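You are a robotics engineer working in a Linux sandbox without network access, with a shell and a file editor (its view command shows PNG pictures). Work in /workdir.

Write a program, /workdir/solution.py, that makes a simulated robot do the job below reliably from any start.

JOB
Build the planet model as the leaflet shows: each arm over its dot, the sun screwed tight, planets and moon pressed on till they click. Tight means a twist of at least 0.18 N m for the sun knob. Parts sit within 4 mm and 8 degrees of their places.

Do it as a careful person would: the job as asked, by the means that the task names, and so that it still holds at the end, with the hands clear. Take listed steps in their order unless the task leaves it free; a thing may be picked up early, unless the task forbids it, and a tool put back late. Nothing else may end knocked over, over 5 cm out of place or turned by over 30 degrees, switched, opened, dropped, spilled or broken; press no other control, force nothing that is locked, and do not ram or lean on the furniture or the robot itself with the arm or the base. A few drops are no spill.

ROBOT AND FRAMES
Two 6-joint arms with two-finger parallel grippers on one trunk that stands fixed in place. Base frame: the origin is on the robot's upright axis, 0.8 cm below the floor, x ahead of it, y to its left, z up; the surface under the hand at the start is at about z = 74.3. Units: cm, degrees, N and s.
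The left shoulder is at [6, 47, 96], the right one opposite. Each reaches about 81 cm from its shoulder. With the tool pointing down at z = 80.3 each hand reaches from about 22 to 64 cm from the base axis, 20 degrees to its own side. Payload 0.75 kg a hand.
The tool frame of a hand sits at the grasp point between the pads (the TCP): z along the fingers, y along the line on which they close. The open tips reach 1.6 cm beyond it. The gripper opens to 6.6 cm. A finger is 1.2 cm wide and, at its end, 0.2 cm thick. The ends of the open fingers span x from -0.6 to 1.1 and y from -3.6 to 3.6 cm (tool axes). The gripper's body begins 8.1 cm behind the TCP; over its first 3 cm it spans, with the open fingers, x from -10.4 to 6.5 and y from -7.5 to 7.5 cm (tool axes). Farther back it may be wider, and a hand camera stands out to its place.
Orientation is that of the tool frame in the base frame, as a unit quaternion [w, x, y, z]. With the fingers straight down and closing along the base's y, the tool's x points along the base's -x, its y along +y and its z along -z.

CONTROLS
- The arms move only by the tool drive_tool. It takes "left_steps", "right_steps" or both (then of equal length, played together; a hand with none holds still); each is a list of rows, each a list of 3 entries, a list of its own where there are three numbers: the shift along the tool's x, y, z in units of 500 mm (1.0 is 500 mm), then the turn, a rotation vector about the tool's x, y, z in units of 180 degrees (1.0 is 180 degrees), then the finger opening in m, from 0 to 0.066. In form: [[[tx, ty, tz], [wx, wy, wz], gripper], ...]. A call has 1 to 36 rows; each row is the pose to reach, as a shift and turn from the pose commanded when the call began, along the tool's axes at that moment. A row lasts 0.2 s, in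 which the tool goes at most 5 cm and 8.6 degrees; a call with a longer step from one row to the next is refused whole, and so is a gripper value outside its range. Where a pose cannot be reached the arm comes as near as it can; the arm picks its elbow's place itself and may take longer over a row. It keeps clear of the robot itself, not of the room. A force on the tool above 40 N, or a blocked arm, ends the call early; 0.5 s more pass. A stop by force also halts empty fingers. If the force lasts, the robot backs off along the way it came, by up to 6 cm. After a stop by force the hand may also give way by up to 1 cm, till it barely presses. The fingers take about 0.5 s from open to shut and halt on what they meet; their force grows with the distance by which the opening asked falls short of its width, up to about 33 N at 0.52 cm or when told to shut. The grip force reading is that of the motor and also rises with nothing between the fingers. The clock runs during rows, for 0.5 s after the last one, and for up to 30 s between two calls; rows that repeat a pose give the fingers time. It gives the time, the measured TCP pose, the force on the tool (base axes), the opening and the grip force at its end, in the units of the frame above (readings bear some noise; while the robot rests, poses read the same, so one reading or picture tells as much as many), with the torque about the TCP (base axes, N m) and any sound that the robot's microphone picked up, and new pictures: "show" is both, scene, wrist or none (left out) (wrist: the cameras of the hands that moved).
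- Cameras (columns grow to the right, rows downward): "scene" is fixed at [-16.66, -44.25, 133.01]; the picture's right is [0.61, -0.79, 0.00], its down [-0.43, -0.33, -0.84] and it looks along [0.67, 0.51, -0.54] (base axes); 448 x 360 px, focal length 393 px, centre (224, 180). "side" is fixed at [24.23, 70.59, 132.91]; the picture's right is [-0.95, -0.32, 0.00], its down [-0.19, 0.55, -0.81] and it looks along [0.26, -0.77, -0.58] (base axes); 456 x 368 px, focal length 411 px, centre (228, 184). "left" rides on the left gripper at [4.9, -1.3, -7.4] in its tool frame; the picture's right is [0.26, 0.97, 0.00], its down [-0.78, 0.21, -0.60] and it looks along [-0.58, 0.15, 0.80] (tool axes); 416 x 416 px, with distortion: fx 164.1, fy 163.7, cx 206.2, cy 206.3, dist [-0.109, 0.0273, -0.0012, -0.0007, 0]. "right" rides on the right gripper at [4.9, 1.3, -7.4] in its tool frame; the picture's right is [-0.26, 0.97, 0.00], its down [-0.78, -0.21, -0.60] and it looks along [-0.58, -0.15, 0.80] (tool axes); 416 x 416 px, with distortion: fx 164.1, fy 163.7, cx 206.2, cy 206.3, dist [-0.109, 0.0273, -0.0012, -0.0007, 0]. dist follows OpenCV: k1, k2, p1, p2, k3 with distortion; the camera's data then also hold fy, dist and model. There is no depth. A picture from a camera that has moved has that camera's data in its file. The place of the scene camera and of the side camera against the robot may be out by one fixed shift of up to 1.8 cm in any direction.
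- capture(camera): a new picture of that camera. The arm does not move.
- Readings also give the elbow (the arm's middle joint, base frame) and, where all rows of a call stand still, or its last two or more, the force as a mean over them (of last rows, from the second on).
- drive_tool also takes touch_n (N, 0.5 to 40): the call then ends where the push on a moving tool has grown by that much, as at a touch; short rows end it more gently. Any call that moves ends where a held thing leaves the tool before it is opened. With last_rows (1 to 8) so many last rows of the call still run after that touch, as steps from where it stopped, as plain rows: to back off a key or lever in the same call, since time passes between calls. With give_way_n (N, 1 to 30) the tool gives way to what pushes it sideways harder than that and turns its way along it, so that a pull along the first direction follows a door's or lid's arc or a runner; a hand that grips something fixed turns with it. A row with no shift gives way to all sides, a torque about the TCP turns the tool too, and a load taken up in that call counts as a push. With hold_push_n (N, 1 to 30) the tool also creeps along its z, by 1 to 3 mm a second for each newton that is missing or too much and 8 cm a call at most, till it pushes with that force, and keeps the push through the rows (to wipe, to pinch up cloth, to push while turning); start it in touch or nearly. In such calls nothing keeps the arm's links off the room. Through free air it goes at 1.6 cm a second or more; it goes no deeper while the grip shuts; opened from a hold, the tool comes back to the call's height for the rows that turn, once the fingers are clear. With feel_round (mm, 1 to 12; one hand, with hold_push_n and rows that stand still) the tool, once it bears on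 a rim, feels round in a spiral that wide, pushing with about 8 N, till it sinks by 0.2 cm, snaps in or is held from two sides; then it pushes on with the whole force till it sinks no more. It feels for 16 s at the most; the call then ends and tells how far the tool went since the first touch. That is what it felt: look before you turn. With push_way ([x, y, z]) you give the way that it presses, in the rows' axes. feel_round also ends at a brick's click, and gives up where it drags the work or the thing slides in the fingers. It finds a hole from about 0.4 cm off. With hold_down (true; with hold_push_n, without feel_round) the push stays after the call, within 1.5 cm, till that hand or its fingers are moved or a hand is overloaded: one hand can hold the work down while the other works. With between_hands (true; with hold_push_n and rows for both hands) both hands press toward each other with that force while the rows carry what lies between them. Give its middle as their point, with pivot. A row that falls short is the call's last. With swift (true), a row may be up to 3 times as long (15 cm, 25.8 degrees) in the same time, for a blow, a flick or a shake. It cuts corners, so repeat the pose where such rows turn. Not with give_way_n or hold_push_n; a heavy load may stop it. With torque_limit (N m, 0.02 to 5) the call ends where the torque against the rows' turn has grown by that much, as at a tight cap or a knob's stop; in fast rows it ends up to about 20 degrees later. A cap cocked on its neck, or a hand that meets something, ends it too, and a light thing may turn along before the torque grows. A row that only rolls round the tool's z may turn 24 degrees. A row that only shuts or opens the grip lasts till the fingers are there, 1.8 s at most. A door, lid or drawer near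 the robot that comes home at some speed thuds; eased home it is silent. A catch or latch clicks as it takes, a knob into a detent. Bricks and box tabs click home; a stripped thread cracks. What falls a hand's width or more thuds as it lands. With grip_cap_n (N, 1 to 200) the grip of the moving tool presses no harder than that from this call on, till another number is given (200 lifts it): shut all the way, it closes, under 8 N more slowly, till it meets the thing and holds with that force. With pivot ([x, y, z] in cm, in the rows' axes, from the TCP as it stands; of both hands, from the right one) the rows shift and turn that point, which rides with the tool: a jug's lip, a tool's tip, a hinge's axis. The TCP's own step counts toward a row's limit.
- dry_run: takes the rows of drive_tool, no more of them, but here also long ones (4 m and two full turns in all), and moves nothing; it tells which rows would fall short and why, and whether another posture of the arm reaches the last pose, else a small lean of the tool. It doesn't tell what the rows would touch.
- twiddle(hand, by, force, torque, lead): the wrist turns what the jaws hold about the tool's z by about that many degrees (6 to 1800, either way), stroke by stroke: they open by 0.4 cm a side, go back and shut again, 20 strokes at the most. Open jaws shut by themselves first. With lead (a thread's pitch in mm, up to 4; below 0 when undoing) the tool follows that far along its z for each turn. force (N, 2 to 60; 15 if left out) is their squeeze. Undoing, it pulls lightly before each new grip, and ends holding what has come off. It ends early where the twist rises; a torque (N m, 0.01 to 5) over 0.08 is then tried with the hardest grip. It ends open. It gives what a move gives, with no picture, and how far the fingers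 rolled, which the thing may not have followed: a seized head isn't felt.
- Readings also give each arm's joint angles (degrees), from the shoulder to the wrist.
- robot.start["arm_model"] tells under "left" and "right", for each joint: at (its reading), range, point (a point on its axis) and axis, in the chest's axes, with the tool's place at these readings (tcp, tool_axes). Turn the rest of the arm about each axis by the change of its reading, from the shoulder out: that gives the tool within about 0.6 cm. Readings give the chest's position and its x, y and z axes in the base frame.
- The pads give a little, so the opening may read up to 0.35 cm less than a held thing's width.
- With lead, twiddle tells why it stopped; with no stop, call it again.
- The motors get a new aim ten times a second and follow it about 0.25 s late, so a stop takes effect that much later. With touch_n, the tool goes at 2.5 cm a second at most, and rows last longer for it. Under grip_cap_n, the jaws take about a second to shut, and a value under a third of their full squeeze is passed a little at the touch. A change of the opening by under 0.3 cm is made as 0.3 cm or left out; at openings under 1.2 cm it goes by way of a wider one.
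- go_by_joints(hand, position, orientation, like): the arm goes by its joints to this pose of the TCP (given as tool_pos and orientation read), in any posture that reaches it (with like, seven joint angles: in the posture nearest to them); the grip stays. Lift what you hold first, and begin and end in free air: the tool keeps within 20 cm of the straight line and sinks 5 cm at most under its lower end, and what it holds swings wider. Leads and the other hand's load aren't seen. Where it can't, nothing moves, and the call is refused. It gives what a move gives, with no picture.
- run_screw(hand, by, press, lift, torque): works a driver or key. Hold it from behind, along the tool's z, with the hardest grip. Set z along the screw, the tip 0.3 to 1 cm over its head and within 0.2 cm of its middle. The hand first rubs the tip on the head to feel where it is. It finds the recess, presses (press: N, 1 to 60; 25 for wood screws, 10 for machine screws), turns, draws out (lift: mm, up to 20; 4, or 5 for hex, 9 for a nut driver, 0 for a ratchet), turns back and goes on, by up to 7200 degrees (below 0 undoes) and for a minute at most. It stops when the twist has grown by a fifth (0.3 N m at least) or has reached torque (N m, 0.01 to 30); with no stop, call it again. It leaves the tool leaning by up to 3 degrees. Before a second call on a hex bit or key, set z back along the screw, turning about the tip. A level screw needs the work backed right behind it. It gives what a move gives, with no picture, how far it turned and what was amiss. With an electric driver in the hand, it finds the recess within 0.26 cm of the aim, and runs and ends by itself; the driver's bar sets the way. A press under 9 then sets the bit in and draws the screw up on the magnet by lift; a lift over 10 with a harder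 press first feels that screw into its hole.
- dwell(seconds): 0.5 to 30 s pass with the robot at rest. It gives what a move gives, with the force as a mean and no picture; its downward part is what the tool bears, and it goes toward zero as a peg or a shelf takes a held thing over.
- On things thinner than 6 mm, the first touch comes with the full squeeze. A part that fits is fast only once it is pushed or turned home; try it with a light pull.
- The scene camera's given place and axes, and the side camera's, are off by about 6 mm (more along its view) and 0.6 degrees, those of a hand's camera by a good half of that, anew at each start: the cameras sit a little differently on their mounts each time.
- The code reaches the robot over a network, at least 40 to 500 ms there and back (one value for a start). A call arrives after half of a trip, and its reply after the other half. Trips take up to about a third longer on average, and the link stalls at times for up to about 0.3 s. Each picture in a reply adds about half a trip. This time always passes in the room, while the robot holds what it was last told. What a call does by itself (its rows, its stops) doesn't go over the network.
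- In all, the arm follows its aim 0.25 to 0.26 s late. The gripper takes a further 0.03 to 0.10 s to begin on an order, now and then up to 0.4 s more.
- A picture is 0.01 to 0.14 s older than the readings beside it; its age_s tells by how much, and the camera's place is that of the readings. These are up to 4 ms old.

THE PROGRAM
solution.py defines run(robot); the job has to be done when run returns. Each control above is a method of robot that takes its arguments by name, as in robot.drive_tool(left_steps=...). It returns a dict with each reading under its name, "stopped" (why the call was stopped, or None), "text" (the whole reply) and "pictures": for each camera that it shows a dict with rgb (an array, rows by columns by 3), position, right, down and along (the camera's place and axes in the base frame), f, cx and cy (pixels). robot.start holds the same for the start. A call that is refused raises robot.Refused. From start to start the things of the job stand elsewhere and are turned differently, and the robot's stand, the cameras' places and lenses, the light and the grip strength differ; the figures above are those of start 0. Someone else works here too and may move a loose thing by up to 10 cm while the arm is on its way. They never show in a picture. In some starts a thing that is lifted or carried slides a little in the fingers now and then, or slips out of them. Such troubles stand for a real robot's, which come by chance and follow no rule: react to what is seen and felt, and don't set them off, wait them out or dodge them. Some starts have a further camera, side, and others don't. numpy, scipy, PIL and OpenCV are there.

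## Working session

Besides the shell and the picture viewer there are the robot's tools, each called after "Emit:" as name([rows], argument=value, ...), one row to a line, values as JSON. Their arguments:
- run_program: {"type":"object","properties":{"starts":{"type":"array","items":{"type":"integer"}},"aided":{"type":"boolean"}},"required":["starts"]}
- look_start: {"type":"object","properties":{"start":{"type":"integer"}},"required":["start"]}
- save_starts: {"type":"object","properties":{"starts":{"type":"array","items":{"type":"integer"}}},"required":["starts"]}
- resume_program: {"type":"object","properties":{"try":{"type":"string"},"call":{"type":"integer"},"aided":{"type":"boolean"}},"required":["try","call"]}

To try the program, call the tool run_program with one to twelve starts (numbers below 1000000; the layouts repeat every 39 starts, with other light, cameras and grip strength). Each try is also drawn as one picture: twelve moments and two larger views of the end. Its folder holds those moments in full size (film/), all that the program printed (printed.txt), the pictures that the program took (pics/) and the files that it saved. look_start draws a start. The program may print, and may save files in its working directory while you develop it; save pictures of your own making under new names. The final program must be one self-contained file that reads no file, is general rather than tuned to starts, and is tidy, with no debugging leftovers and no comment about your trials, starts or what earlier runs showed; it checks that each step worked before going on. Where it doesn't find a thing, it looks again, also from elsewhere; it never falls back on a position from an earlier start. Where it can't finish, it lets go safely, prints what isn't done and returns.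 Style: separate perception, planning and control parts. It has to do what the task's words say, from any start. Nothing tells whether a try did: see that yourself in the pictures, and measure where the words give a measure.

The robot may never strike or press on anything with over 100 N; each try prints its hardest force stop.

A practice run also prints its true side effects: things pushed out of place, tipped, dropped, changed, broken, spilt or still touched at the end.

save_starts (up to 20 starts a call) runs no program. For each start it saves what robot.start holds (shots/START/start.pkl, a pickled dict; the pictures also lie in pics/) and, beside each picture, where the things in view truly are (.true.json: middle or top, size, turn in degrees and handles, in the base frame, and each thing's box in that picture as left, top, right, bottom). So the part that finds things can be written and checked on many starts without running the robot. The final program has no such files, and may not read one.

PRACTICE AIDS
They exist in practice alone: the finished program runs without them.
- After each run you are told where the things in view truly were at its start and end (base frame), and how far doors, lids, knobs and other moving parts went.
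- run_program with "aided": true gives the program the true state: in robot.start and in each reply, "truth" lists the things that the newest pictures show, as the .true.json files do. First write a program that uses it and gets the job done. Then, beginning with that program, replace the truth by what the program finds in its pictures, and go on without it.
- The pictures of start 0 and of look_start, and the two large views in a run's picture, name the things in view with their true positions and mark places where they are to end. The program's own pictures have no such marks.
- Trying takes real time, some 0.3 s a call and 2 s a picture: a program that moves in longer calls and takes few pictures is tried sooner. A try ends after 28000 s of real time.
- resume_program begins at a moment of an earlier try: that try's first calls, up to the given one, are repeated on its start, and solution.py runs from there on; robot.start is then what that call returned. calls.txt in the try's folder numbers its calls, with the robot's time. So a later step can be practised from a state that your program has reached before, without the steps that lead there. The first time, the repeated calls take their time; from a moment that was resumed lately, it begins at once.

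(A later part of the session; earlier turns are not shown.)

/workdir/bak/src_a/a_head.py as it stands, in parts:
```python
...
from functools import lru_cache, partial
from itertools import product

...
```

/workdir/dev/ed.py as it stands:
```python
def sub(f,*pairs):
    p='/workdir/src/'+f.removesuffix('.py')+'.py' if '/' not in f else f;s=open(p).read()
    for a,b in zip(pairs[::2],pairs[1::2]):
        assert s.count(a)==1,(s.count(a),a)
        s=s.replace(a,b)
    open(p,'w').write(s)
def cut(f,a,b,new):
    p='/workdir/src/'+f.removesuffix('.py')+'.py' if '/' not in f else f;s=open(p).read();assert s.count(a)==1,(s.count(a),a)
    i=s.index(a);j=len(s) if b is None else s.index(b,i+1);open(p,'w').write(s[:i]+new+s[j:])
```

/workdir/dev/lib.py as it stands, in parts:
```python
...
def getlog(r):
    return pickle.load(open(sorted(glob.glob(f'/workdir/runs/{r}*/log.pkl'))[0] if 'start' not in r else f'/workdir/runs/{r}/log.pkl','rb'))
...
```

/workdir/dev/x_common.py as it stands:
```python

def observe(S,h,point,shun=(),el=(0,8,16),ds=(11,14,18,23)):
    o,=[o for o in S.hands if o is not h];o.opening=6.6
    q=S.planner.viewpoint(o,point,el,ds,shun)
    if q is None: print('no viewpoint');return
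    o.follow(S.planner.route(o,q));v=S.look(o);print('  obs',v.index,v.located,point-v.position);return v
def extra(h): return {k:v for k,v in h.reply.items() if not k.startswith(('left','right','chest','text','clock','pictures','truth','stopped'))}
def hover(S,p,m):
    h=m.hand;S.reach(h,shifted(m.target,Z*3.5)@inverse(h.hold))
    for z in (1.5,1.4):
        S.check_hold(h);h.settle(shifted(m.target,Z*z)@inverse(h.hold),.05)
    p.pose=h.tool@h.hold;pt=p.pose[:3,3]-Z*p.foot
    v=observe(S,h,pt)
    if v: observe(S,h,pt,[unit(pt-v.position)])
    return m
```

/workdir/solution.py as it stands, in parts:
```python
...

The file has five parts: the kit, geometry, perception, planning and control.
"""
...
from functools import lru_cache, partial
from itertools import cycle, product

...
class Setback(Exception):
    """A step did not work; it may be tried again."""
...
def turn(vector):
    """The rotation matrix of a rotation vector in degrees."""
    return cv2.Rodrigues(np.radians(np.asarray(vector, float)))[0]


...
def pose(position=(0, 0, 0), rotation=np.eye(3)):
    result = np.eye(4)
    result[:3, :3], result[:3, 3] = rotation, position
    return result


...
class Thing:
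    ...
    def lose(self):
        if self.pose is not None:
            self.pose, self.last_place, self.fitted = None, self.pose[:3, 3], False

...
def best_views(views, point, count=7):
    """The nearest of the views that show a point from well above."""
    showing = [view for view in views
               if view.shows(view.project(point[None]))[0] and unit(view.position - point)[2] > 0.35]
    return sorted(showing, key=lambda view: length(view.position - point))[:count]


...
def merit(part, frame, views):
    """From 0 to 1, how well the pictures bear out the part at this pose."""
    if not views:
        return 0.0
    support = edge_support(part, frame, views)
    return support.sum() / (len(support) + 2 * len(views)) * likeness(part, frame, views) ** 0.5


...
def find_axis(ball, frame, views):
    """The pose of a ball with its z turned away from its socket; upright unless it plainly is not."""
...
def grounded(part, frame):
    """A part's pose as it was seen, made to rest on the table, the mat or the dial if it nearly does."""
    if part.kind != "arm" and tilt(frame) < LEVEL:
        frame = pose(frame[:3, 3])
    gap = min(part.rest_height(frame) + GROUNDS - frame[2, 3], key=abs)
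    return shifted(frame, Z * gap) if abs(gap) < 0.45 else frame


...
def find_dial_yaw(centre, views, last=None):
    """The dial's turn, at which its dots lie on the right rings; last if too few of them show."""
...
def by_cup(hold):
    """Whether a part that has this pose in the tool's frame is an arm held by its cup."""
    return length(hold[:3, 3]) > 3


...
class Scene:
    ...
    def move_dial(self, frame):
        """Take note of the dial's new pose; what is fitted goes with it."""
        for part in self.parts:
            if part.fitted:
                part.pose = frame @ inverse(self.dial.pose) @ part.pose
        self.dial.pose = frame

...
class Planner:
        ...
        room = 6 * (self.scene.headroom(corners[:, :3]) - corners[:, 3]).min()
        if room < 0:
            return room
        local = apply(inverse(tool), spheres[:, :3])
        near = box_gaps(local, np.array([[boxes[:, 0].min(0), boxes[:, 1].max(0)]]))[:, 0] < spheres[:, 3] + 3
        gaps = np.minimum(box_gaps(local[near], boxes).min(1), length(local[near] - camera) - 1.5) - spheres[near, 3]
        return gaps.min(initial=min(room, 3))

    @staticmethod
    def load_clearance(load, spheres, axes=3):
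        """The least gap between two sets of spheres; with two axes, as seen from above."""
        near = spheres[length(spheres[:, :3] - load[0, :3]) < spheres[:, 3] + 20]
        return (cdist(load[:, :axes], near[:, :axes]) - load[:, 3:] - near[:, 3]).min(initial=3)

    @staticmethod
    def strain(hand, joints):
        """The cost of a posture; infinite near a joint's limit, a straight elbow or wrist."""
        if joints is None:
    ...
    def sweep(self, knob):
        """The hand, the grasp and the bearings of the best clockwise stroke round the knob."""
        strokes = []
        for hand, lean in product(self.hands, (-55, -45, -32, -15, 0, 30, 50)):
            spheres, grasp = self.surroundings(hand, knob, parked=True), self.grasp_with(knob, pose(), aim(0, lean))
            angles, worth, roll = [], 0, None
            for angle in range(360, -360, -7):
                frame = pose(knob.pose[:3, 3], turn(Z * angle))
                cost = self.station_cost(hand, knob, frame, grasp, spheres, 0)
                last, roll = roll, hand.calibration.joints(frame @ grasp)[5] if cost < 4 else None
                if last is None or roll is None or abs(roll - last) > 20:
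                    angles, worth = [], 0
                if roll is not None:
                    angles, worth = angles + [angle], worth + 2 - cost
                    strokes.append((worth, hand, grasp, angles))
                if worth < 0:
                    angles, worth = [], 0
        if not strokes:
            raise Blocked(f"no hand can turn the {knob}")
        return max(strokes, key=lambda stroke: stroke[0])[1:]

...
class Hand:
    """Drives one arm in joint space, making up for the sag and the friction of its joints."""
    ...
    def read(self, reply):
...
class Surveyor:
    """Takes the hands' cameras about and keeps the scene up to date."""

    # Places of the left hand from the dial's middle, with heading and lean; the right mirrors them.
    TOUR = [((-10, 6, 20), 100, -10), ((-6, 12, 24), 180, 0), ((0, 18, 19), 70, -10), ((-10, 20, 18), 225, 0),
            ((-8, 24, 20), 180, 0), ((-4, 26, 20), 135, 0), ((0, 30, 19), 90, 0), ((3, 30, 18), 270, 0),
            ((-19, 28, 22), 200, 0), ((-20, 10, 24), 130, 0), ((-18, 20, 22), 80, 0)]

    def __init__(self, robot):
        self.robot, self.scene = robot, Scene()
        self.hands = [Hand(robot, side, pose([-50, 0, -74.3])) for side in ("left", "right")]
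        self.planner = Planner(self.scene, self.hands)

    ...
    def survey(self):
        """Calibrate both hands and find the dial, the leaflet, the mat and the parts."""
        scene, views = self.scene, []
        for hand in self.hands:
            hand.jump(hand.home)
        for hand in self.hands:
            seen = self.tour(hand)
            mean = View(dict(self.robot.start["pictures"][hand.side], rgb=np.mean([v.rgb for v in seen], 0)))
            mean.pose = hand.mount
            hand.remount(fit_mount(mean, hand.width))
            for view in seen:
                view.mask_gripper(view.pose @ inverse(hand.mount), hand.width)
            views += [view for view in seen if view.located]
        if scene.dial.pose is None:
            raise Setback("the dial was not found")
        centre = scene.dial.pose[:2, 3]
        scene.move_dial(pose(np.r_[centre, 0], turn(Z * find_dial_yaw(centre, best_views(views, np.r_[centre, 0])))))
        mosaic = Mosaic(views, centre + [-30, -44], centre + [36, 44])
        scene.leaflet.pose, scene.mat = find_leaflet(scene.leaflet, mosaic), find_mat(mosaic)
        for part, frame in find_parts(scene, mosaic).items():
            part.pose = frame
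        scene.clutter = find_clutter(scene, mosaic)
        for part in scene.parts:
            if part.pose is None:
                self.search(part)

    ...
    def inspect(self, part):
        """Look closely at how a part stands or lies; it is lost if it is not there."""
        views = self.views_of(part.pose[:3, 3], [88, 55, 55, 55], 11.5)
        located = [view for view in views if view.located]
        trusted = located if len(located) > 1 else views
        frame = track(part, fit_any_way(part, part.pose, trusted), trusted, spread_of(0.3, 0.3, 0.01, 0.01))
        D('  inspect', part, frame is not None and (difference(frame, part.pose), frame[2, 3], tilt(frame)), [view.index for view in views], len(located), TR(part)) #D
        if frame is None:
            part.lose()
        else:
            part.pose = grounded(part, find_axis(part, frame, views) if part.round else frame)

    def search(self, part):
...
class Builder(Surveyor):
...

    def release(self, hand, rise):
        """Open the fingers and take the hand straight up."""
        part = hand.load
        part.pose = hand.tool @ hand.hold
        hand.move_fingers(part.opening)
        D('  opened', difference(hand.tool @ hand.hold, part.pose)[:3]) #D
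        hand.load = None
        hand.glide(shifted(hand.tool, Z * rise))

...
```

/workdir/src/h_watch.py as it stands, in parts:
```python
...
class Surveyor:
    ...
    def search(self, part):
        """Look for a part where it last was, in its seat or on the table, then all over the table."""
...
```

```bash
cd /workdir && cat > dev/q5.py <<'E'
from lib import *
import re
for f in sorted(glob.glob(f'/workdir/runs/{sys.argv[1]}_*')):
    r=f.split('/')[-1];L=getlog(r)
    idx=[i for i,(n,k,rep) in enumerate(L) if 'torque_limit' in k]
    if not idx: continue
    def yaw(rep): return Rotation.from_quat(np.roll(rep[s+'_orientation'],-1))
    out=[]
    for i in idx[-4:]:
        s='left' if 'left_steps' in L[i][1] else 'right'
        rep,prev=L[i][2],L[i-1][2];d=np.degrees((yaw(rep)*yaw(prev).inv()).as_rotvec())[2]
        m=re.search(r'row (\d+)',rep['stopped'] or '')
        out.append('%s/%d d%.0f T %.2f>%.2f'%(m[1] if m else '-',len(L[i][1][s+'_steps']),d,prev[s+'_torque'][2],rep[s+'_torque'][2]))
    print(r[4:],s[0],'lean %.0f'%np.degrees(np.arcsin(yaw(rep).as_matrix()[2,0])),' | '.join(out))
E
sh dev/r.sh dev/q5.py '05[67]' 2>&1 | tail -30 || true; cat dev/r.sh
```

```text
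python3.13: can't open file '/workdir/dev/dev/q5.py': [Errno 2] No such file or directory
cd /workdir/dev; PYTHONPATH=.:$PYTHONPATH OMP_NUM_THREADS=1 OPENBLAS_NUM_THREADS=1 python "$@"
```

```bash
cd /workdir && sh dev/r.sh q5.py '05[67]' 2>&1 | tail -30
```

```text
start105 l lean -29 -/22 d-112 T 0.11>0.13 | -/22 d-112 T 0.17>0.18 | 22/22 d-112 T 0.04>0.12 | 3/9 d-2 T 0.06>-0.47
start106 r lean -46 -/21 d-92 T 0.08>0.19 | -/21 d-92 T 0.21>0.30 | 5/21 d-20 T -0.03>-0.36 | 4/9 d-8 T -0.13>-0.32
start107 l lean -31 -/23 d-120 T 0.01>0.13 | -/23 d-120 T 0.05>0.13 | 20/23 d-92 T 0.00>-0.40 | 3/9 d-2 T 0.08>-0.39
start108 l lean -30 -/16 d-64 T 0.02>0.34 | -/16 d-64 T 0.21>0.54 | 2/16 d-2 T -0.06>-0.43 | 2/9 d-1 T 0.07>-0.47
start109 r lean -30 -/9 d-27 T 0.19>0.49 | -/9 d-41 T 0.49>0.73 | 2/14 d-1 T -0.12>-0.54 | 3/9 d-1 T 0.09>-0.56
start110 l lean -34 -/22 d-92 T -0.07>0.17 | -/22 d-91 T 0.06>0.32 | 10/22 d-33 T -0.02>-0.35 | 3/9 d-8 T -0.07>-0.29
start111 r lean -33 -/33 d-169 T -0.10>0.15 | -/33 d-169 T 0.00>0.34 | 5/33 d-24 T -0.05>-0.40 | 3/9 d-7 T -0.10>-0.44
start112 l lean -33 17/20 d-69 T 0.14>-0.37 | -/9 d-28 T 0.31>0.60 | 15/16 d-55 T 0.60>-0.67 | 2/9 d-1 T -0.04>-0.57
start113 l lean -30 -/22 d-113 T 0.12>0.22 | -/22 d-113 T -0.04>0.17 | 22/22 d-113 T 0.03>-0.08 | 3/9 d-2 T 0.00>-0.51
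start114 l lean 0 -/36 d115 T 0.12>0.16 | -/13 d-91 T 0.16>0.11 | 36/36 d114 T 0.07>-0.52 | 4/9 d-8 T 0.02>-0.25
start132 l lean -42 -/20 d-79 T -0.07>0.22 | -/21 d-80 T 0.03>0.39 | 16/20 d-63 T 0.20>-0.39 | 3/9 d-2 T -0.15>-0.52
start115 l lean -29 -/24 d-125 T 0.03>0.11 | -/24 d-125 T -0.07>0.23 | 17/24 d-75 T -0.15>-0.25 | 3/9 d-7 T -0.10>-0.23
start116 r lean -1 -/36 d109 T 0.00>0.46 | -/11 d-77 T 0.46>0.76 | 2/36 d-3 T -0.01>-0.65 | 3/9 d-2 T -0.03>-0.62
start117 r lean -27 -/28 d-147 T -0.02>0.19 | -/28 d-146 T 0.03>0.44 | 4/28 d-19 T -0.02>-0.40 | 4/9 d-10 T 0.08>-0.42
start118 l lean -33 -/24 d-126 T 0.04>0.10 | -/24 d-126 T 0.00>0.22 | 24/24 d-120 T 0.20>-0.60 | 3/9 d-7 T 0.15>-0.52
start119 r lean -33 -/24 d-124 T -0.04>0.13 | -/24 d-124 T -0.17>0.27 | 24/24 d-118 T 0.09>-0.60 | 3/9 d-2 T -0.06>-0.54
start120 l lean -33 -/20 d-97 T -0.14>0.15 | -/20 d-97 T 0.18>0.27 | 15/20 d-63 T -0.05>-0.37 | 3/9 d-6 T -0.11>-0.42
start121 l lean -32 -/28 d-146 T 0.08>0.19 | -/28 d-146 T 0.06>0.15 | 28/28 d-146 T 0.04>0.00 | 4/9 d-9 T 0.01>-0.20
start122 l lean -32 -/27 d-138 T 0.05>0.12 | -/27 d-138 T -0.05>0.12 | 27/27 d-138 T 0.02>-0.04 | 3/9 d-2 T -0.03>-0.45
start123 r lean -28 -/26 d-132 T 0.13>0.20 | -/26 d-133 T 0.02>0.17 | 26/26 d-132 T 0.19>-0.02 | 3/9 d-1 T 0.00>-0.52
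start124 l lean -34 -/28 d-145 T 0.12>0.16 | -/28 d-145 T -0.02>0.38 | 8/29 d-49 T 0.11>-0.42 | 9/9 d-28 T 0.19>0.13
start145 l lean -45 -/19 d-85 T 0.10>0.17 | -/19 d-85 T 0.08>0.29 | 13/20 d-45 T -0.01>-0.35 | 4/9 d-9 T -0.02>-0.35
start148 r lean -31 -/21 d-100 T 0.02>0.12 | -/21 d-100 T 0.01>0.18 | 15/21 d-65 T 0.00>-0.36 | 7/9 d-17 T 0.12>-0.34
```

```bash
cd /workdir && cat mk.sh && sh mk.sh final && wc solution.py && awk 'length>120{print FILENAME": "FNR": "length}' solution.py; python - <<'E'
import ast,re,collections
s=open('/workdir/solution.py').read();t=ast.parse(s)
words=collections.Counter(re.findall(r'[A-Za-z_]\w*',re.sub(r'"""[\s\S]*?"""|#.*','',s)))
defs=set()
for n in ast.walk(t):
    if isinstance(n,(ast.FunctionDef,ast.ClassDef)): defs.add(n.name)
    if isinstance(n,ast.Name) and isinstance(n.ctx,ast.Store): defs.add(n.id)
    if isinstance(n,ast.Attribute) and isinstance(n.ctx,ast.Store): defs.add(n.attr)
    if isinstance(n,ast.alias): defs.add(n.asname or n.name)
print('once:',[d for d in defs if words[d]<2])
for f in ast.walk(t):
    if isinstance(f,ast.FunctionDef):
        st={n.id for n in ast.walk(f) if isinstance(n,ast.Name) and isinstance(n.ctx,ast.Store)}|{a.arg for a in f.args.args}
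        ld={n.id for n in ast.walk(f) if isinstance(n,ast.Name) and isinstance(n.ctx,ast.Load)}
        if st-ld-{'_'}: print(f.name,st-ld)
        if f.end_lineno-f.lineno>38: print('long',f.name,f.end_lineno-f.lineno)
import builtins
ld={n.id for n in ast.walk(t) if isinstance(n,ast.Name) and isinstance(n.ctx,ast.Load)}
args={a.arg for a in ast.walk(t) if isinstance(a,ast.arg)}
print('undefined',ld-defs-args-set(dir(builtins)))
E
grep -n "#D\|\.index\b\|open(\|truth" solution.py; cat src/d_view.py
```

```text
cd /workdir
if [ "$1" = final ]; then cat src/*.py | grep -v '#D$' > solution.py; else cat src/*.py dev/x_common.py $1 dev/rec.py > solution.py; fi
python3 -m py_compile solution.py
  2188  13586 111639 solution.py
once: ['__str__', 'run', 'cycle']
release {'self'}
long tighten 40
undefined {'setback', 'refusal', 'stop'}
312:    return POST_FOOT + (list(ARMS).index(name) + 0.5) * HUB_HEIGHT
1164:        return self.parts[list(ARMS).index("earth" if ball.name == "moon" else ball.name)]

# ======================================================================================
# Perception: where the hand is
# ======================================================================================

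# Cross-sections of a finger: z, least and greatest x, inner and outer y beyond the opening.
FINGER = np.array([[-8.1, -2.4, 2.4, 0.7, 3.0],
                   [-6.0, -2.6, 2.8, 0.7, 3.0],
                   [-5.2, -2.55, 2.8, 0.66, 3.0],
                   [-4.0, -2.11, 1.98, 0.54, 2.66],
                   [1.6, -0.1, 0.84, -0.01, 0.24]])


def finger_section(z):
    return [np.interp(z, FINGER[:, 0], column) for column in FINGER.T[1:]]


def finger_corners(z, width, side):
    """The four corners of a finger's cross-section, in the tool's frame."""
    near, far, inner, outer = finger_section(z)
    return np.array([[x, side * (y + width / 2), z] for x in (near, far) for y in (inner, outer)])


def tone(rgb):
    """Colours as brightness, redness and blueness, scaled so that distances are telling."""
    mixture = np.array([[0.33, 1.4, 0], [0.34, -1.4, -1.1], [0.33, 0, 1.1]])
    return (np.log(np.asarray(rgb) + 20.0) @ mixture).astype(np.float32)


class View:
    """A picture, its lens and the pose of its camera."""

    def __init__(self, picture):
        self.rgb = np.asarray(picture["rgb"], np.float32)
        self.focal = np.array([picture["f"], picture.get("fy", picture["f"])])
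        self.centre = np.array([picture["cx"], picture["cy"]]) - 0.35
        self.distortion = np.array(picture.get("dist", np.zeros(5)), float)
        axes = np.array([picture["right"], picture["down"], picture["along"]]).T
        self.pose = pose(picture["position"], Rotation.from_matrix(axes).as_matrix())
        self.clear, self.located = np.ones(self.rgb.shape[:2], np.uint8), False
        mat = self.rgb[mat_mask(self.rgb)]
        self.tones = tone(self.rgb * (MAT_COLOUR / np.median(mat, 0) if len(mat) > 500 else 1))

    @property
    def position(self):
        return self.pose[:3, 3]

    def project(self, points):
        local = apply(inverse(self.pose), points)
        x, y = np.moveaxis(np.clip(local[..., :2] / np.maximum(local[..., 2:], 1e-3), -4, 4), -1, 0)
        k1, k2, p1, p2, k3 = self.distortion
        r = x * x + y * y
        gain = 1 + r * (k1 + r * (k2 + r * k3))
        bent = np.stack([x * gain + 2 * p1 * x * y + p2 * (r + 2 * x * x),
                         y * gain + 2 * p2 * x * y + p1 * (r + 2 * y * y)], -1)
        return bent * self.focal + self.centre

    def rays(self, pixels):
        """The sight lines of pixels (n x 2), in the camera's axes."""
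        if not len(pixels):
            return np.zeros((0, 3))
        flat = cv2.undistortPointsIter(((pixels - self.centre) / self.focal)[:, None], np.eye(3),
                                       self.distortion, None, None, (cv2.TERM_CRITERIA_COUNT, 20, 0))
        return np.c_[flat[:, 0], np.ones(len(flat))]

    def on_level(self, rays, height):
        """Where sight lines meet a level plane."""
        ways = rays @ self.pose[:3, :3].T
        return self.position + ways * (height - self.position[2]) / np.minimum(ways[..., 2:], -1e-3)

    def sample(self, pixels, image=None):
        image = self.rgb if image is None else image
        pixels = np.asarray(pixels, np.float32)
        count = pixels.size // 2
        table = np.resize(pixels, (count // 1024 + 1, 1024, 2))
        values = cv2.remap(image, table, None, cv2.INTER_LINEAR)
        return values.reshape(-1, *image.shape[2:])[:count].reshape(pixels.shape[:-1] + image.shape[2:])

    def shows(self, pixels):
        """Whether pixels lie in the picture and are not covered by the gripper."""
        return self.sample(pixels, self.clear) > 0

    def mask(self, corners):
        cv2.fillConvexPoly(self.clear, cv2.convexHull(np.round(self.project(corners)).astype(np.int32)), 0)

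    def mask_gripper(self, tool, width):
        levels, self.clear = np.arange(-8.1, 1.7, 0.485), np.ones_like(self.clear)
        for side, (low, high) in product((-1, 1), zip(levels, levels[1:])):
            self.mask(apply(tool, np.r_[finger_corners(low, width, side), finger_corners(high, width, side)]))
        self.clear[int(self.project(apply(tool, [-2.6, 0, -6.5]))[1]):] = 0
        self.clear = cv2.erode(self.clear, np.ones((3, 3)), borderValue=0)


def fit_mount(view, width):
    """The camera's pose on the gripper, from the long edges of the two fingers.

    view shows the mean of several pictures, and its pose is the nominal one in the
    tool's frame.
    """
    edges = []
    for side in (-1, 1):
        for corner, top, way in ((0, -4.7, -1), (3, -2.3, 1)):
            edges += [[finger_corners(z + 0.05 * k * side * way, width, side)[corner] for k in (0, 1)]
                      for z in np.linspace(top, 1.2, 14)]
    edges = np.array(edges)
    grey = np.log(view.rgb.mean(-1) + 60)

    def contrast(shifts, blur):
        pixels = view.project(edges - shifts[:, None, None])
        across = unit(pixels[:, :, 1] - pixels[:, :, 0])[..., ::-1] * [blur, -blur]
        image = cv2.GaussianBlur(grey, (0, 0), blur)
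        steps = view.sample(pixels[:, :, 0] - across, image) - view.sample(pixels[:, :, 0] + across, image)
        return np.tanh(steps / 0.3).mean(1)

    shift = np.zeros(3)
    for step, count, blur in ((0.15, 9, 3.0), (0.05, 4, 1.5), (0.015, 4, 1.0)):
        shifts = shift + step * np.array(list(product(range(-count, count + 1), repeat=3)))
        shift = shifts[contrast(shifts, blur).argmax()]
    return shifted(view.pose, shift)


def mat_mask(rgb):
    red, green, blue = np.moveaxis(cv2.GaussianBlur(rgb, (0, 0), 0.8) + 4, -1, 0)
    return (green > 1.2 * red) & (green > 1.1 * blue) & (blue > 0.42 * green) & (green > 25)


def dial_mask(rgb):
    red, green, blue = np.moveaxis(cv2.medianBlur(rgb, 5) + 4, -1, 0)
    return (blue > 1.25 * red) & (blue > 1.3 * green) & (blue > 35)


def printed_lines(view, ground, margin, strength):
    """Points of thin bright lines on a ground: sight lines through each point, through a
    pixel along its line and through a pixel across it (3 x n x 3)."""
    ground = cv2.morphologyEx(ground.astype(np.uint8), cv2.MORPH_CLOSE, np.ones((5, 5)))
    ground = cv2.erode(ground, np.ones((margin, margin))) > 0
    grey = np.log(view.rgb.sum(-1) + 20)
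    dx, dy, xx, xy, yy = (ndimage.gaussian_filter(grey, 1.1, order=order)
                          for order in ((0, 1), (1, 0), (0, 2), (1, 1), (2, 0)))
    spread = np.hypot((xx - yy) / 2, xy)
    across, along = (xx + yy) / 2 - spread, (xx + yy) / 2 + spread
    weight = np.maximum(-across, 0) * ground
    angle = 0.5 * np.arctan2(cv2.GaussianBlur(-2 * xy * weight, (0, 0), 2),
                             cv2.GaussianBlur((yy - xx) * weight, (0, 0), 2))
    nx, ny = np.cos(angle), np.sin(angle)
    bend = xx * nx * nx + 2 * xy * nx * ny + yy * ny * ny
    offset = -(dx * nx + dy * ny) / np.minimum(bend, -1e-6)
    found = (ground & (bend < -strength) & (np.abs(along) < -0.5 * across)
             & (np.abs(offset) * np.maximum(np.abs(nx), np.abs(ny)) < 0.55))
    found &= bend <= np.sort(bend[found])[:4000].max(initial=-np.inf)
    normals = np.stack([nx[found], ny[found]], -1)
    pixels = np.argwhere(found)[:, ::-1] + normals * offset[found][:, None]
    rays = np.array([view.rays(pixels + step) for step in (0, normals[:, ::-1] * [1, -1], normals)])
    return rays[:, unit(rays[0]) @ view.pose[2, :3] < -0.3]


def convergence(ways, direction):
    """How sharply sight lines gather on straight lines that run in a direction."""
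    side = unit(np.cross(Z, direction))
    angles = np.degrees(np.arctan2(ways @ side, ways @ np.cross(side, direction)))
    counts = np.bincount(((angles + 180) * 4).astype(int)).astype(float)
    return np.square(ndimage.gaussian_filter1d(counts, 1.5, order=1)).sum()


def acquire_grid(view, lines):
    """Correct a rough camera pose by the grid, up to a shift by whole cells."""
    rotation = view.pose[:3, :3]
    runs = np.abs((np.cross(lines[0], lines[1]) @ rotation.T)[:, :2]).argmin(1)
    for swings in (np.arange(-14, 14.1), np.arange(-2, 2.1, 0.25)):
        scores = []
        for axis in (0, 1):
            ways = lines[0, runs == axis] @ rotation.T
            scores.append([[convergence(ways, turn(Z * yaw + np.eye(3)[1 - axis] * tip)[:, axis])
                            for tip in swings] for yaw in swings])
        yaw = np.max(scores, 2).sum(0).argmax()
        about_y, about_x = np.argmax(scores, 2)[:, yaw]
        rotation = turn(-swings[[about_x, about_y, yaw]]) @ rotation
    heights = np.maximum(view.position[2] + np.linspace(-4, 4, 240), 0.7 * view.position[2])
    waves = []
    for axis in (0, 1):
        crossing = lines[0, runs != axis] @ rotation.T
        reach = np.outer(heights, crossing[:, axis] / -crossing[:, 2])
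        waves.append(np.exp(2j * np.pi * reach / GRID_PITCH).sum(1))
    best = np.abs(waves).sum(0).argmax()
    phase = -np.angle(waves)[:, best] * GRID_PITCH / (2 * np.pi)
    place = view.position[:2] + wrap(phase - view.position[:2], GRID_PITCH)
    view.pose = pose(np.r_[place, heights[best]], rotation)


def vote_dial_centre(view, rings):
    """The common centre of the dial's rings, or None."""
    points, along, _ = view.on_level(rings, DIAL_TOP)
    inward = np.cross(unit(along - points), Z)
    votes = (points + inward * np.r_[RING_RADII, -RING_RADII][:, None, None]).reshape(-1, 3)
    bins = [middle + np.arange(-50, 50, 0.2) for middle in view.position[:2]]
    count = cv2.GaussianBlur(np.histogram2d(votes[:, 0], votes[:, 1], bins)[0], (0, 0), 1.5)
    row, column = np.unravel_index(count.argmax(), count.shape)
    return np.array([bins[0][row], bins[1][column]]) + 0.1 if count.max() > 5 else None


def line_errors(view, lines, centre=None):
    """How many pixels line points miss the grid by, or the rings about centre; also the
    slopes of that against the camera's pose (6) and the centre (2)."""
    points, along, across = view.on_level(lines, 0.0 if centre is None else DIAL_TOP)
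    if centre is None:
        normals = np.eye(3)[np.abs(along - points)[:, :2].argmin(1)]
        misses = wrap((points * normals).sum(1), GRID_PITCH)
    else:
        radial = points - np.r_[centre, DIAL_TOP]
        normals, radii = unit(radial), length(radial)
        misses = radii - RING_RADII[np.abs(radii[:, None] - RING_RADII).argmin(1)]
    pixel = np.maximum(np.abs(((across - points) * normals).sum(1)), 0.06)
    sights = points - view.position
    slopes = normals - np.outer((normals * sights).sum(1) / sights[:, 2], Z)
    slopes = np.c_[slopes, np.radians(np.cross(sights, slopes)), -normals[:, :2] * (centre is not None)]
    usable = (np.abs((unit(along - points) * normals).sum(1)) < 0.25) & (pixel < 0.35)
    return (misses / pixel)[usable], (slopes / pixel[:, None])[usable]


def refine_on_lines(view, spread, grid, rings, centre):
    """Fit the camera's pose, known to the covariance spread, and the dial's centre.

    Gives the centre, the picture's information on the pose, and how many more points lie
    on the grid, and on the rings, than just beside them.
    """
    guess, prior = view.pose, np.eye(8)
    prior[:6, :6] = np.linalg.inv(spread)
    for scale in (6, 5, 4, 4, 3, 2, 1.5, 1, 1, 0.8):
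        sets = line_errors(view, grid), line_errors(view, rings, centre)
        information, pull = np.zeros((8, 8)), prior @ np.r_[difference(view.pose, guess), 0, 0]
        for (errors, slopes), trust in zip(sets, (0.15, 0.6)):
            weighted = slopes.T * robust_weights(errors, scale) * trust
            information += weighted @ slopes
            pull += weighted @ errors
        step = -np.linalg.solve(information + prior, pull)
        view.pose, centre = nudged(view.pose, step), centre + step[6:]
    shared = information[:6, 6:] @ np.linalg.solve(information[6:, 6:] + np.eye(2), information[6:, :6])
    hits = [np.histogram(np.abs(errors), [0, 0.8, 1.6, 5])[0] @ [1, 0, -1] for errors, _ in sets]
    return centre, information[:6, :6] - shared, hits


Fix = namedtuple("Fix", "information centre")


def locate(view, spread, centre):
    """Set view.pose from the printed lines; centre is where the dial was last seen.

    Gives a Fix, whose centre is None if the dial is not in view, or None on failure.
    """
    grid = printed_lines(view, mat_mask(view.rgb), 7, 0.006)
    rings = printed_lines(view, dial_mask(view.rgb), 3, 0.03)
    guess, unsure = view.pose, np.trace(spread[:2, :2]) > 0.3 ** 2
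    for afresh in (True,) if unsure or centre is None else (False, True):
        view.pose, start = guess, centre
        if afresh and grid.shape[1] > 400:
            acquire_grid(view, grid)
        voted = vote_dial_centre(view, rings)
        if voted is not None and length(voted - view.position[:2]) > 2 * view.position[2]:
            voted = None  # From so low, one ring is easily taken for the next.
        if voted is not None and unsure and centre is not None:
            cells = np.round((centre - voted) / GRID_PITCH) * GRID_PITCH
            view.pose, start = shifted(view.pose, np.r_[cells, 0]), voted + cells
        elif voted is not None and (centre is None or length(voted - centre) > 0.4):
            start = voted
        elif centre is None or np.trace(spread[:2, :2]) > 0.8 ** 2:
            break
        found, information, (on_grid, on_rings) = refine_on_lines(view, 4 * spread, grid, rings, start)
        dial_seen = on_rings > max(250, 0.3 * rings.shape[1])
        if on_grid > max(200 if afresh else 70, 0.15 * grid.shape[1]) or (dial_seen and grid.shape[1] < 600):
            return Fix(information, found if dial_seen else None)
    view.pose = guess
    return None


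class Calibration:
    """A Kalman filter for how joint readings map to the gripper's true pose on the mat.

    The state: the robot's place (6), the joints' offsets (6), their sag under weight (6),
    their scale errors (6) and the seat of the gripper on the wrist (6).
    """

    PRIOR = np.r_[[3, 3, 2, 0.3, 0.3, 8], [1, 1.5, 1.5, 3, 3, 4], [0, 0.15, 0.3, 0.4, 0.4, 0],
                  [0.008] * 6, [0.6] * 3, [0.4] * 3]
    DRIFT = np.r_[[0.05] * 3, [0] * 3, [0.04] * 3, [0.12] * 3, [0] * 18]
    NOISE = np.r_[[0.015] * 3, [0.04] * 3]

    def __init__(self, linkage, stand):
        self.linkage, self.stand = linkage, stand
        self.state, self.covariance = np.zeros(30), np.diag(self.PRIOR ** 2)
        self.last_joints = None

    def base(self):
        """The pose of the robot's base frame."""
        return nudged(self.stand, self.state[:6])

    def joint_errors(self, joints, state, weight=None):
        weight = self.linkage.weight(joints) if weight is None else weight
        return state[6:12] + state[12:18] * weight + state[18:24] * joints

    def tool(self, joints, state=None, weight=None):
        state = self.state if state is None else state
        wrist = self.linkage.forward(joints + self.joint_errors(joints, state, weight))
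        return nudged(self.stand, state[:6]) @ wrist @ nudged(pose(), state[24:])

    def joints(self, tool):
        """The readings at which the gripper truly has this pose, or None."""
        true = self.linkage.solve(inverse(self.base()) @ tool @ inverse(nudged(pose(), self.state[24:])))
        if true is None:
            return None
        weight = self.linkage.weight(true - self.state[6:12])
        return (true - self.state[6:12] - self.state[12:18] * weight) / (1 + self.state[18:24])

    def slopes(self, joints, mount, state):
        weight = self.linkage.weight(joints)
        camera = self.tool(joints, state, weight) @ mount
        return camera, np.array([difference(self.tool(joints, state + 1e-4 * step, weight) @ mount, camera)
                                 for step in np.eye(30)]).T / 1e-4

    def predict(self, joints, mount):
        """The camera's likely pose and the covariance of that."""
        if self.last_joints is not None:
            travel = min(np.abs(joints - self.last_joints).sum() / 60, 1.0)
            self.covariance = self.covariance + np.diag(self.DRIFT ** 2) * (0.15 + travel)
        self.last_joints = joints
        camera, slopes = self.slopes(joints, mount, self.state)
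        return camera, slopes @ self.covariance @ slopes.T

    def correct(self, joints, mount, seen, information):
        noise = np.linalg.inv(information + 1e-3 * np.eye(6)) + np.diag(self.NOISE ** 2)
        state = self.state
        for _ in range(3):
            camera, slopes = self.slopes(joints, mount, state)
            gain = self.covariance @ slopes.T @ np.linalg.inv(slopes @ self.covariance @ slopes.T + noise)
            state = self.state + gain @ (difference(seen, camera) + slopes @ (state - self.state))
        self.state, self.covariance = state, self.covariance - gain @ slopes @ self.covariance

    def reseat(self, old_mount, new_mount):
        """Keep the camera's pose as it is while its place on the gripper is revised."""
        seat = nudged(pose(), self.state[24:]) @ old_mount @ inverse(new_mount)
        self.state[24:] = difference(seat, pose())
```

```bash
cd /workdir && cat > /tmp/e.py <<'E'
from ed import *
sub('a_head','from itertools import cycle, product','from itertools import product',
 'The file has five parts: the kit, geometry, perception, planning and control.','The file has five parts: geometry, the kit, perception, planning and control.')
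sub('h_watch','''    # Places of the left hand from the dial's middle''','''    STAND = pose([-50, 0, -74.3])  # Roughly the robot's base, from the middle of the work.
    # Places of the left hand from the dial's middle''','Hand(robot, side, pose([-50, 0, -74.3]))','Hand(robot, side, self.STAND)',
'''        scene.move_dial(pose(np.r_[centre, 0], turn(Z * find_dial_yaw(centre, best_views(views, np.r_[centre, 0])))))
''','''        yaw = find_dial_yaw(centre, best_views(views, np.r_[centre, 0]))
        if yaw is None:
            raise Setback("the dots on the dial were not found")
        scene.move_dial(pose(np.r_[centre, 0], turn(Z * yaw)))
''',
'''        located = [view for view in views if view.located]
        trusted''','''        if not views:
            return part.lose()
        located = [view for view in views if view.located]
        trusted''',
'''        if frame is None:
            part.lose()
        else:
            part.pose = grounded(part, find_axis(part, frame, views) if part.round else frame)
''','''        if frame is None:
            return part.lose()
        part.pose = grounded(part, find_axis(part, frame, views) if part.round else frame)
''')
sub('f_plan','''                    strokes.append((worth, hand, grasp, angles))
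''','''                if len(angles) > 5:
                    strokes.append((worth, hand, grasp, angles))
''','''    """Whether a part that has this pose in the tool's frame is an arm held by its cup."""''','''    """Whether a hold (a part's pose in the tool's frame) is that of an arm taken by its cup."""''')
sub('i_build','''    def release(self, hand, rise):''','''    @staticmethod
    def release(hand, rise):''')
E
sh dev/r.sh /tmp/e.py; sh mk.sh final; awk 'length>120' solution.py; grep -n "def .*:$" -A1 solution.py | grep -v '"""' | grep -A1 "def " | grep -c def; sed -n '/^class Builder/,$p' solution.py | sed -n 1,60p; cp solution.py bak/final_a.py
```

```text
214
class Builder(Surveyor):
    """Carries out the leaflet's steps, one part after the other."""

    @staticmethod
    def follow_part(part, views, spread):
        """Bring a part's pose up to date from new pictures."""
        frame = track(part, part.pose, views, spread)
        if frame is None:
            part.lose()
            raise Setback(f"the {part} is not where it was")
        part.pose = frame

    def pick(self, part, move):
        """Go down to a part, watching it all the way, grip it and lift it."""
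        hand, views, rise = move.hand, [], self.planner.rise(part, move.source)
        part.pose = move.source
        self.reach(hand, shifted(part.pose @ move.grasp, Z * rise), part.opening)
        for height in (rise, 3.5, 1.2):
            hand.settle(shifted(part.pose @ move.grasp, Z * height), 0.2)
            views.append(self.look(hand))
            self.follow_part(part, views, spread_of(0.3, 0.03, 1.0 if part.kind == "arm" else 0.01, 3))
        hand.settle(part.pose @ move.grasp, 0.06)
        hand.set_opening(0)
        jostled = length(difference(hand.tool, part.pose @ move.grasp)[:2]) > 0.4
        hand.load, hand.hold, hand.clicked = part, squared(part, inverse(hand.tool) @ part.pose), False
        hand.glide(shifted(hand.tool, Z * rise))
        self.check_hold(hand)
        if jostled:
            raise Setback(f"a finger met something beside the {part}")

    def check_hold(self, hand):
        """See how the part lies in the fingers now, for it may have slid."""
        part, view = hand.load, self.look(hand)
        if not hand.gripping:
            raise Setback(f"the {part} is not in the fingers")
        tool = view.pose @ inverse(hand.mount)
        part.pose = track_load(part, tool @ hand.hold, view)
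        hand.hold = inverse(tool) @ part.pose

    @staticmethod
    def release(hand, rise):
        """Open the fingers and take the hand straight up."""
        part = hand.load
        part.pose = hand.tool @ hand.hold
        hand.move_fingers(part.opening)
        hand.load = None
        hand.glide(shifted(hand.tool, Z * rise))

    def set_down(self, part, move):
        """Put the held part down, so that it can be taken in another way."""
        hand = move.hand
        self.reach(hand, shifted(move.target, 6 * Z) @ inverse(hand.hold))
        for height in (5, 0.6):
            hand.settle(shifted(move.target, Z * height) @ inverse(hand.hold), 0.2)
            self.check_hold(hand)
        hand.glide(shifted(move.target, -0.25 * Z) @ inverse(hand.hold), 0.3, learn=0)
        hand.let_up()
        self.release(hand, 6)
        part.pose[2, 3] = move.target[2, 3]
```

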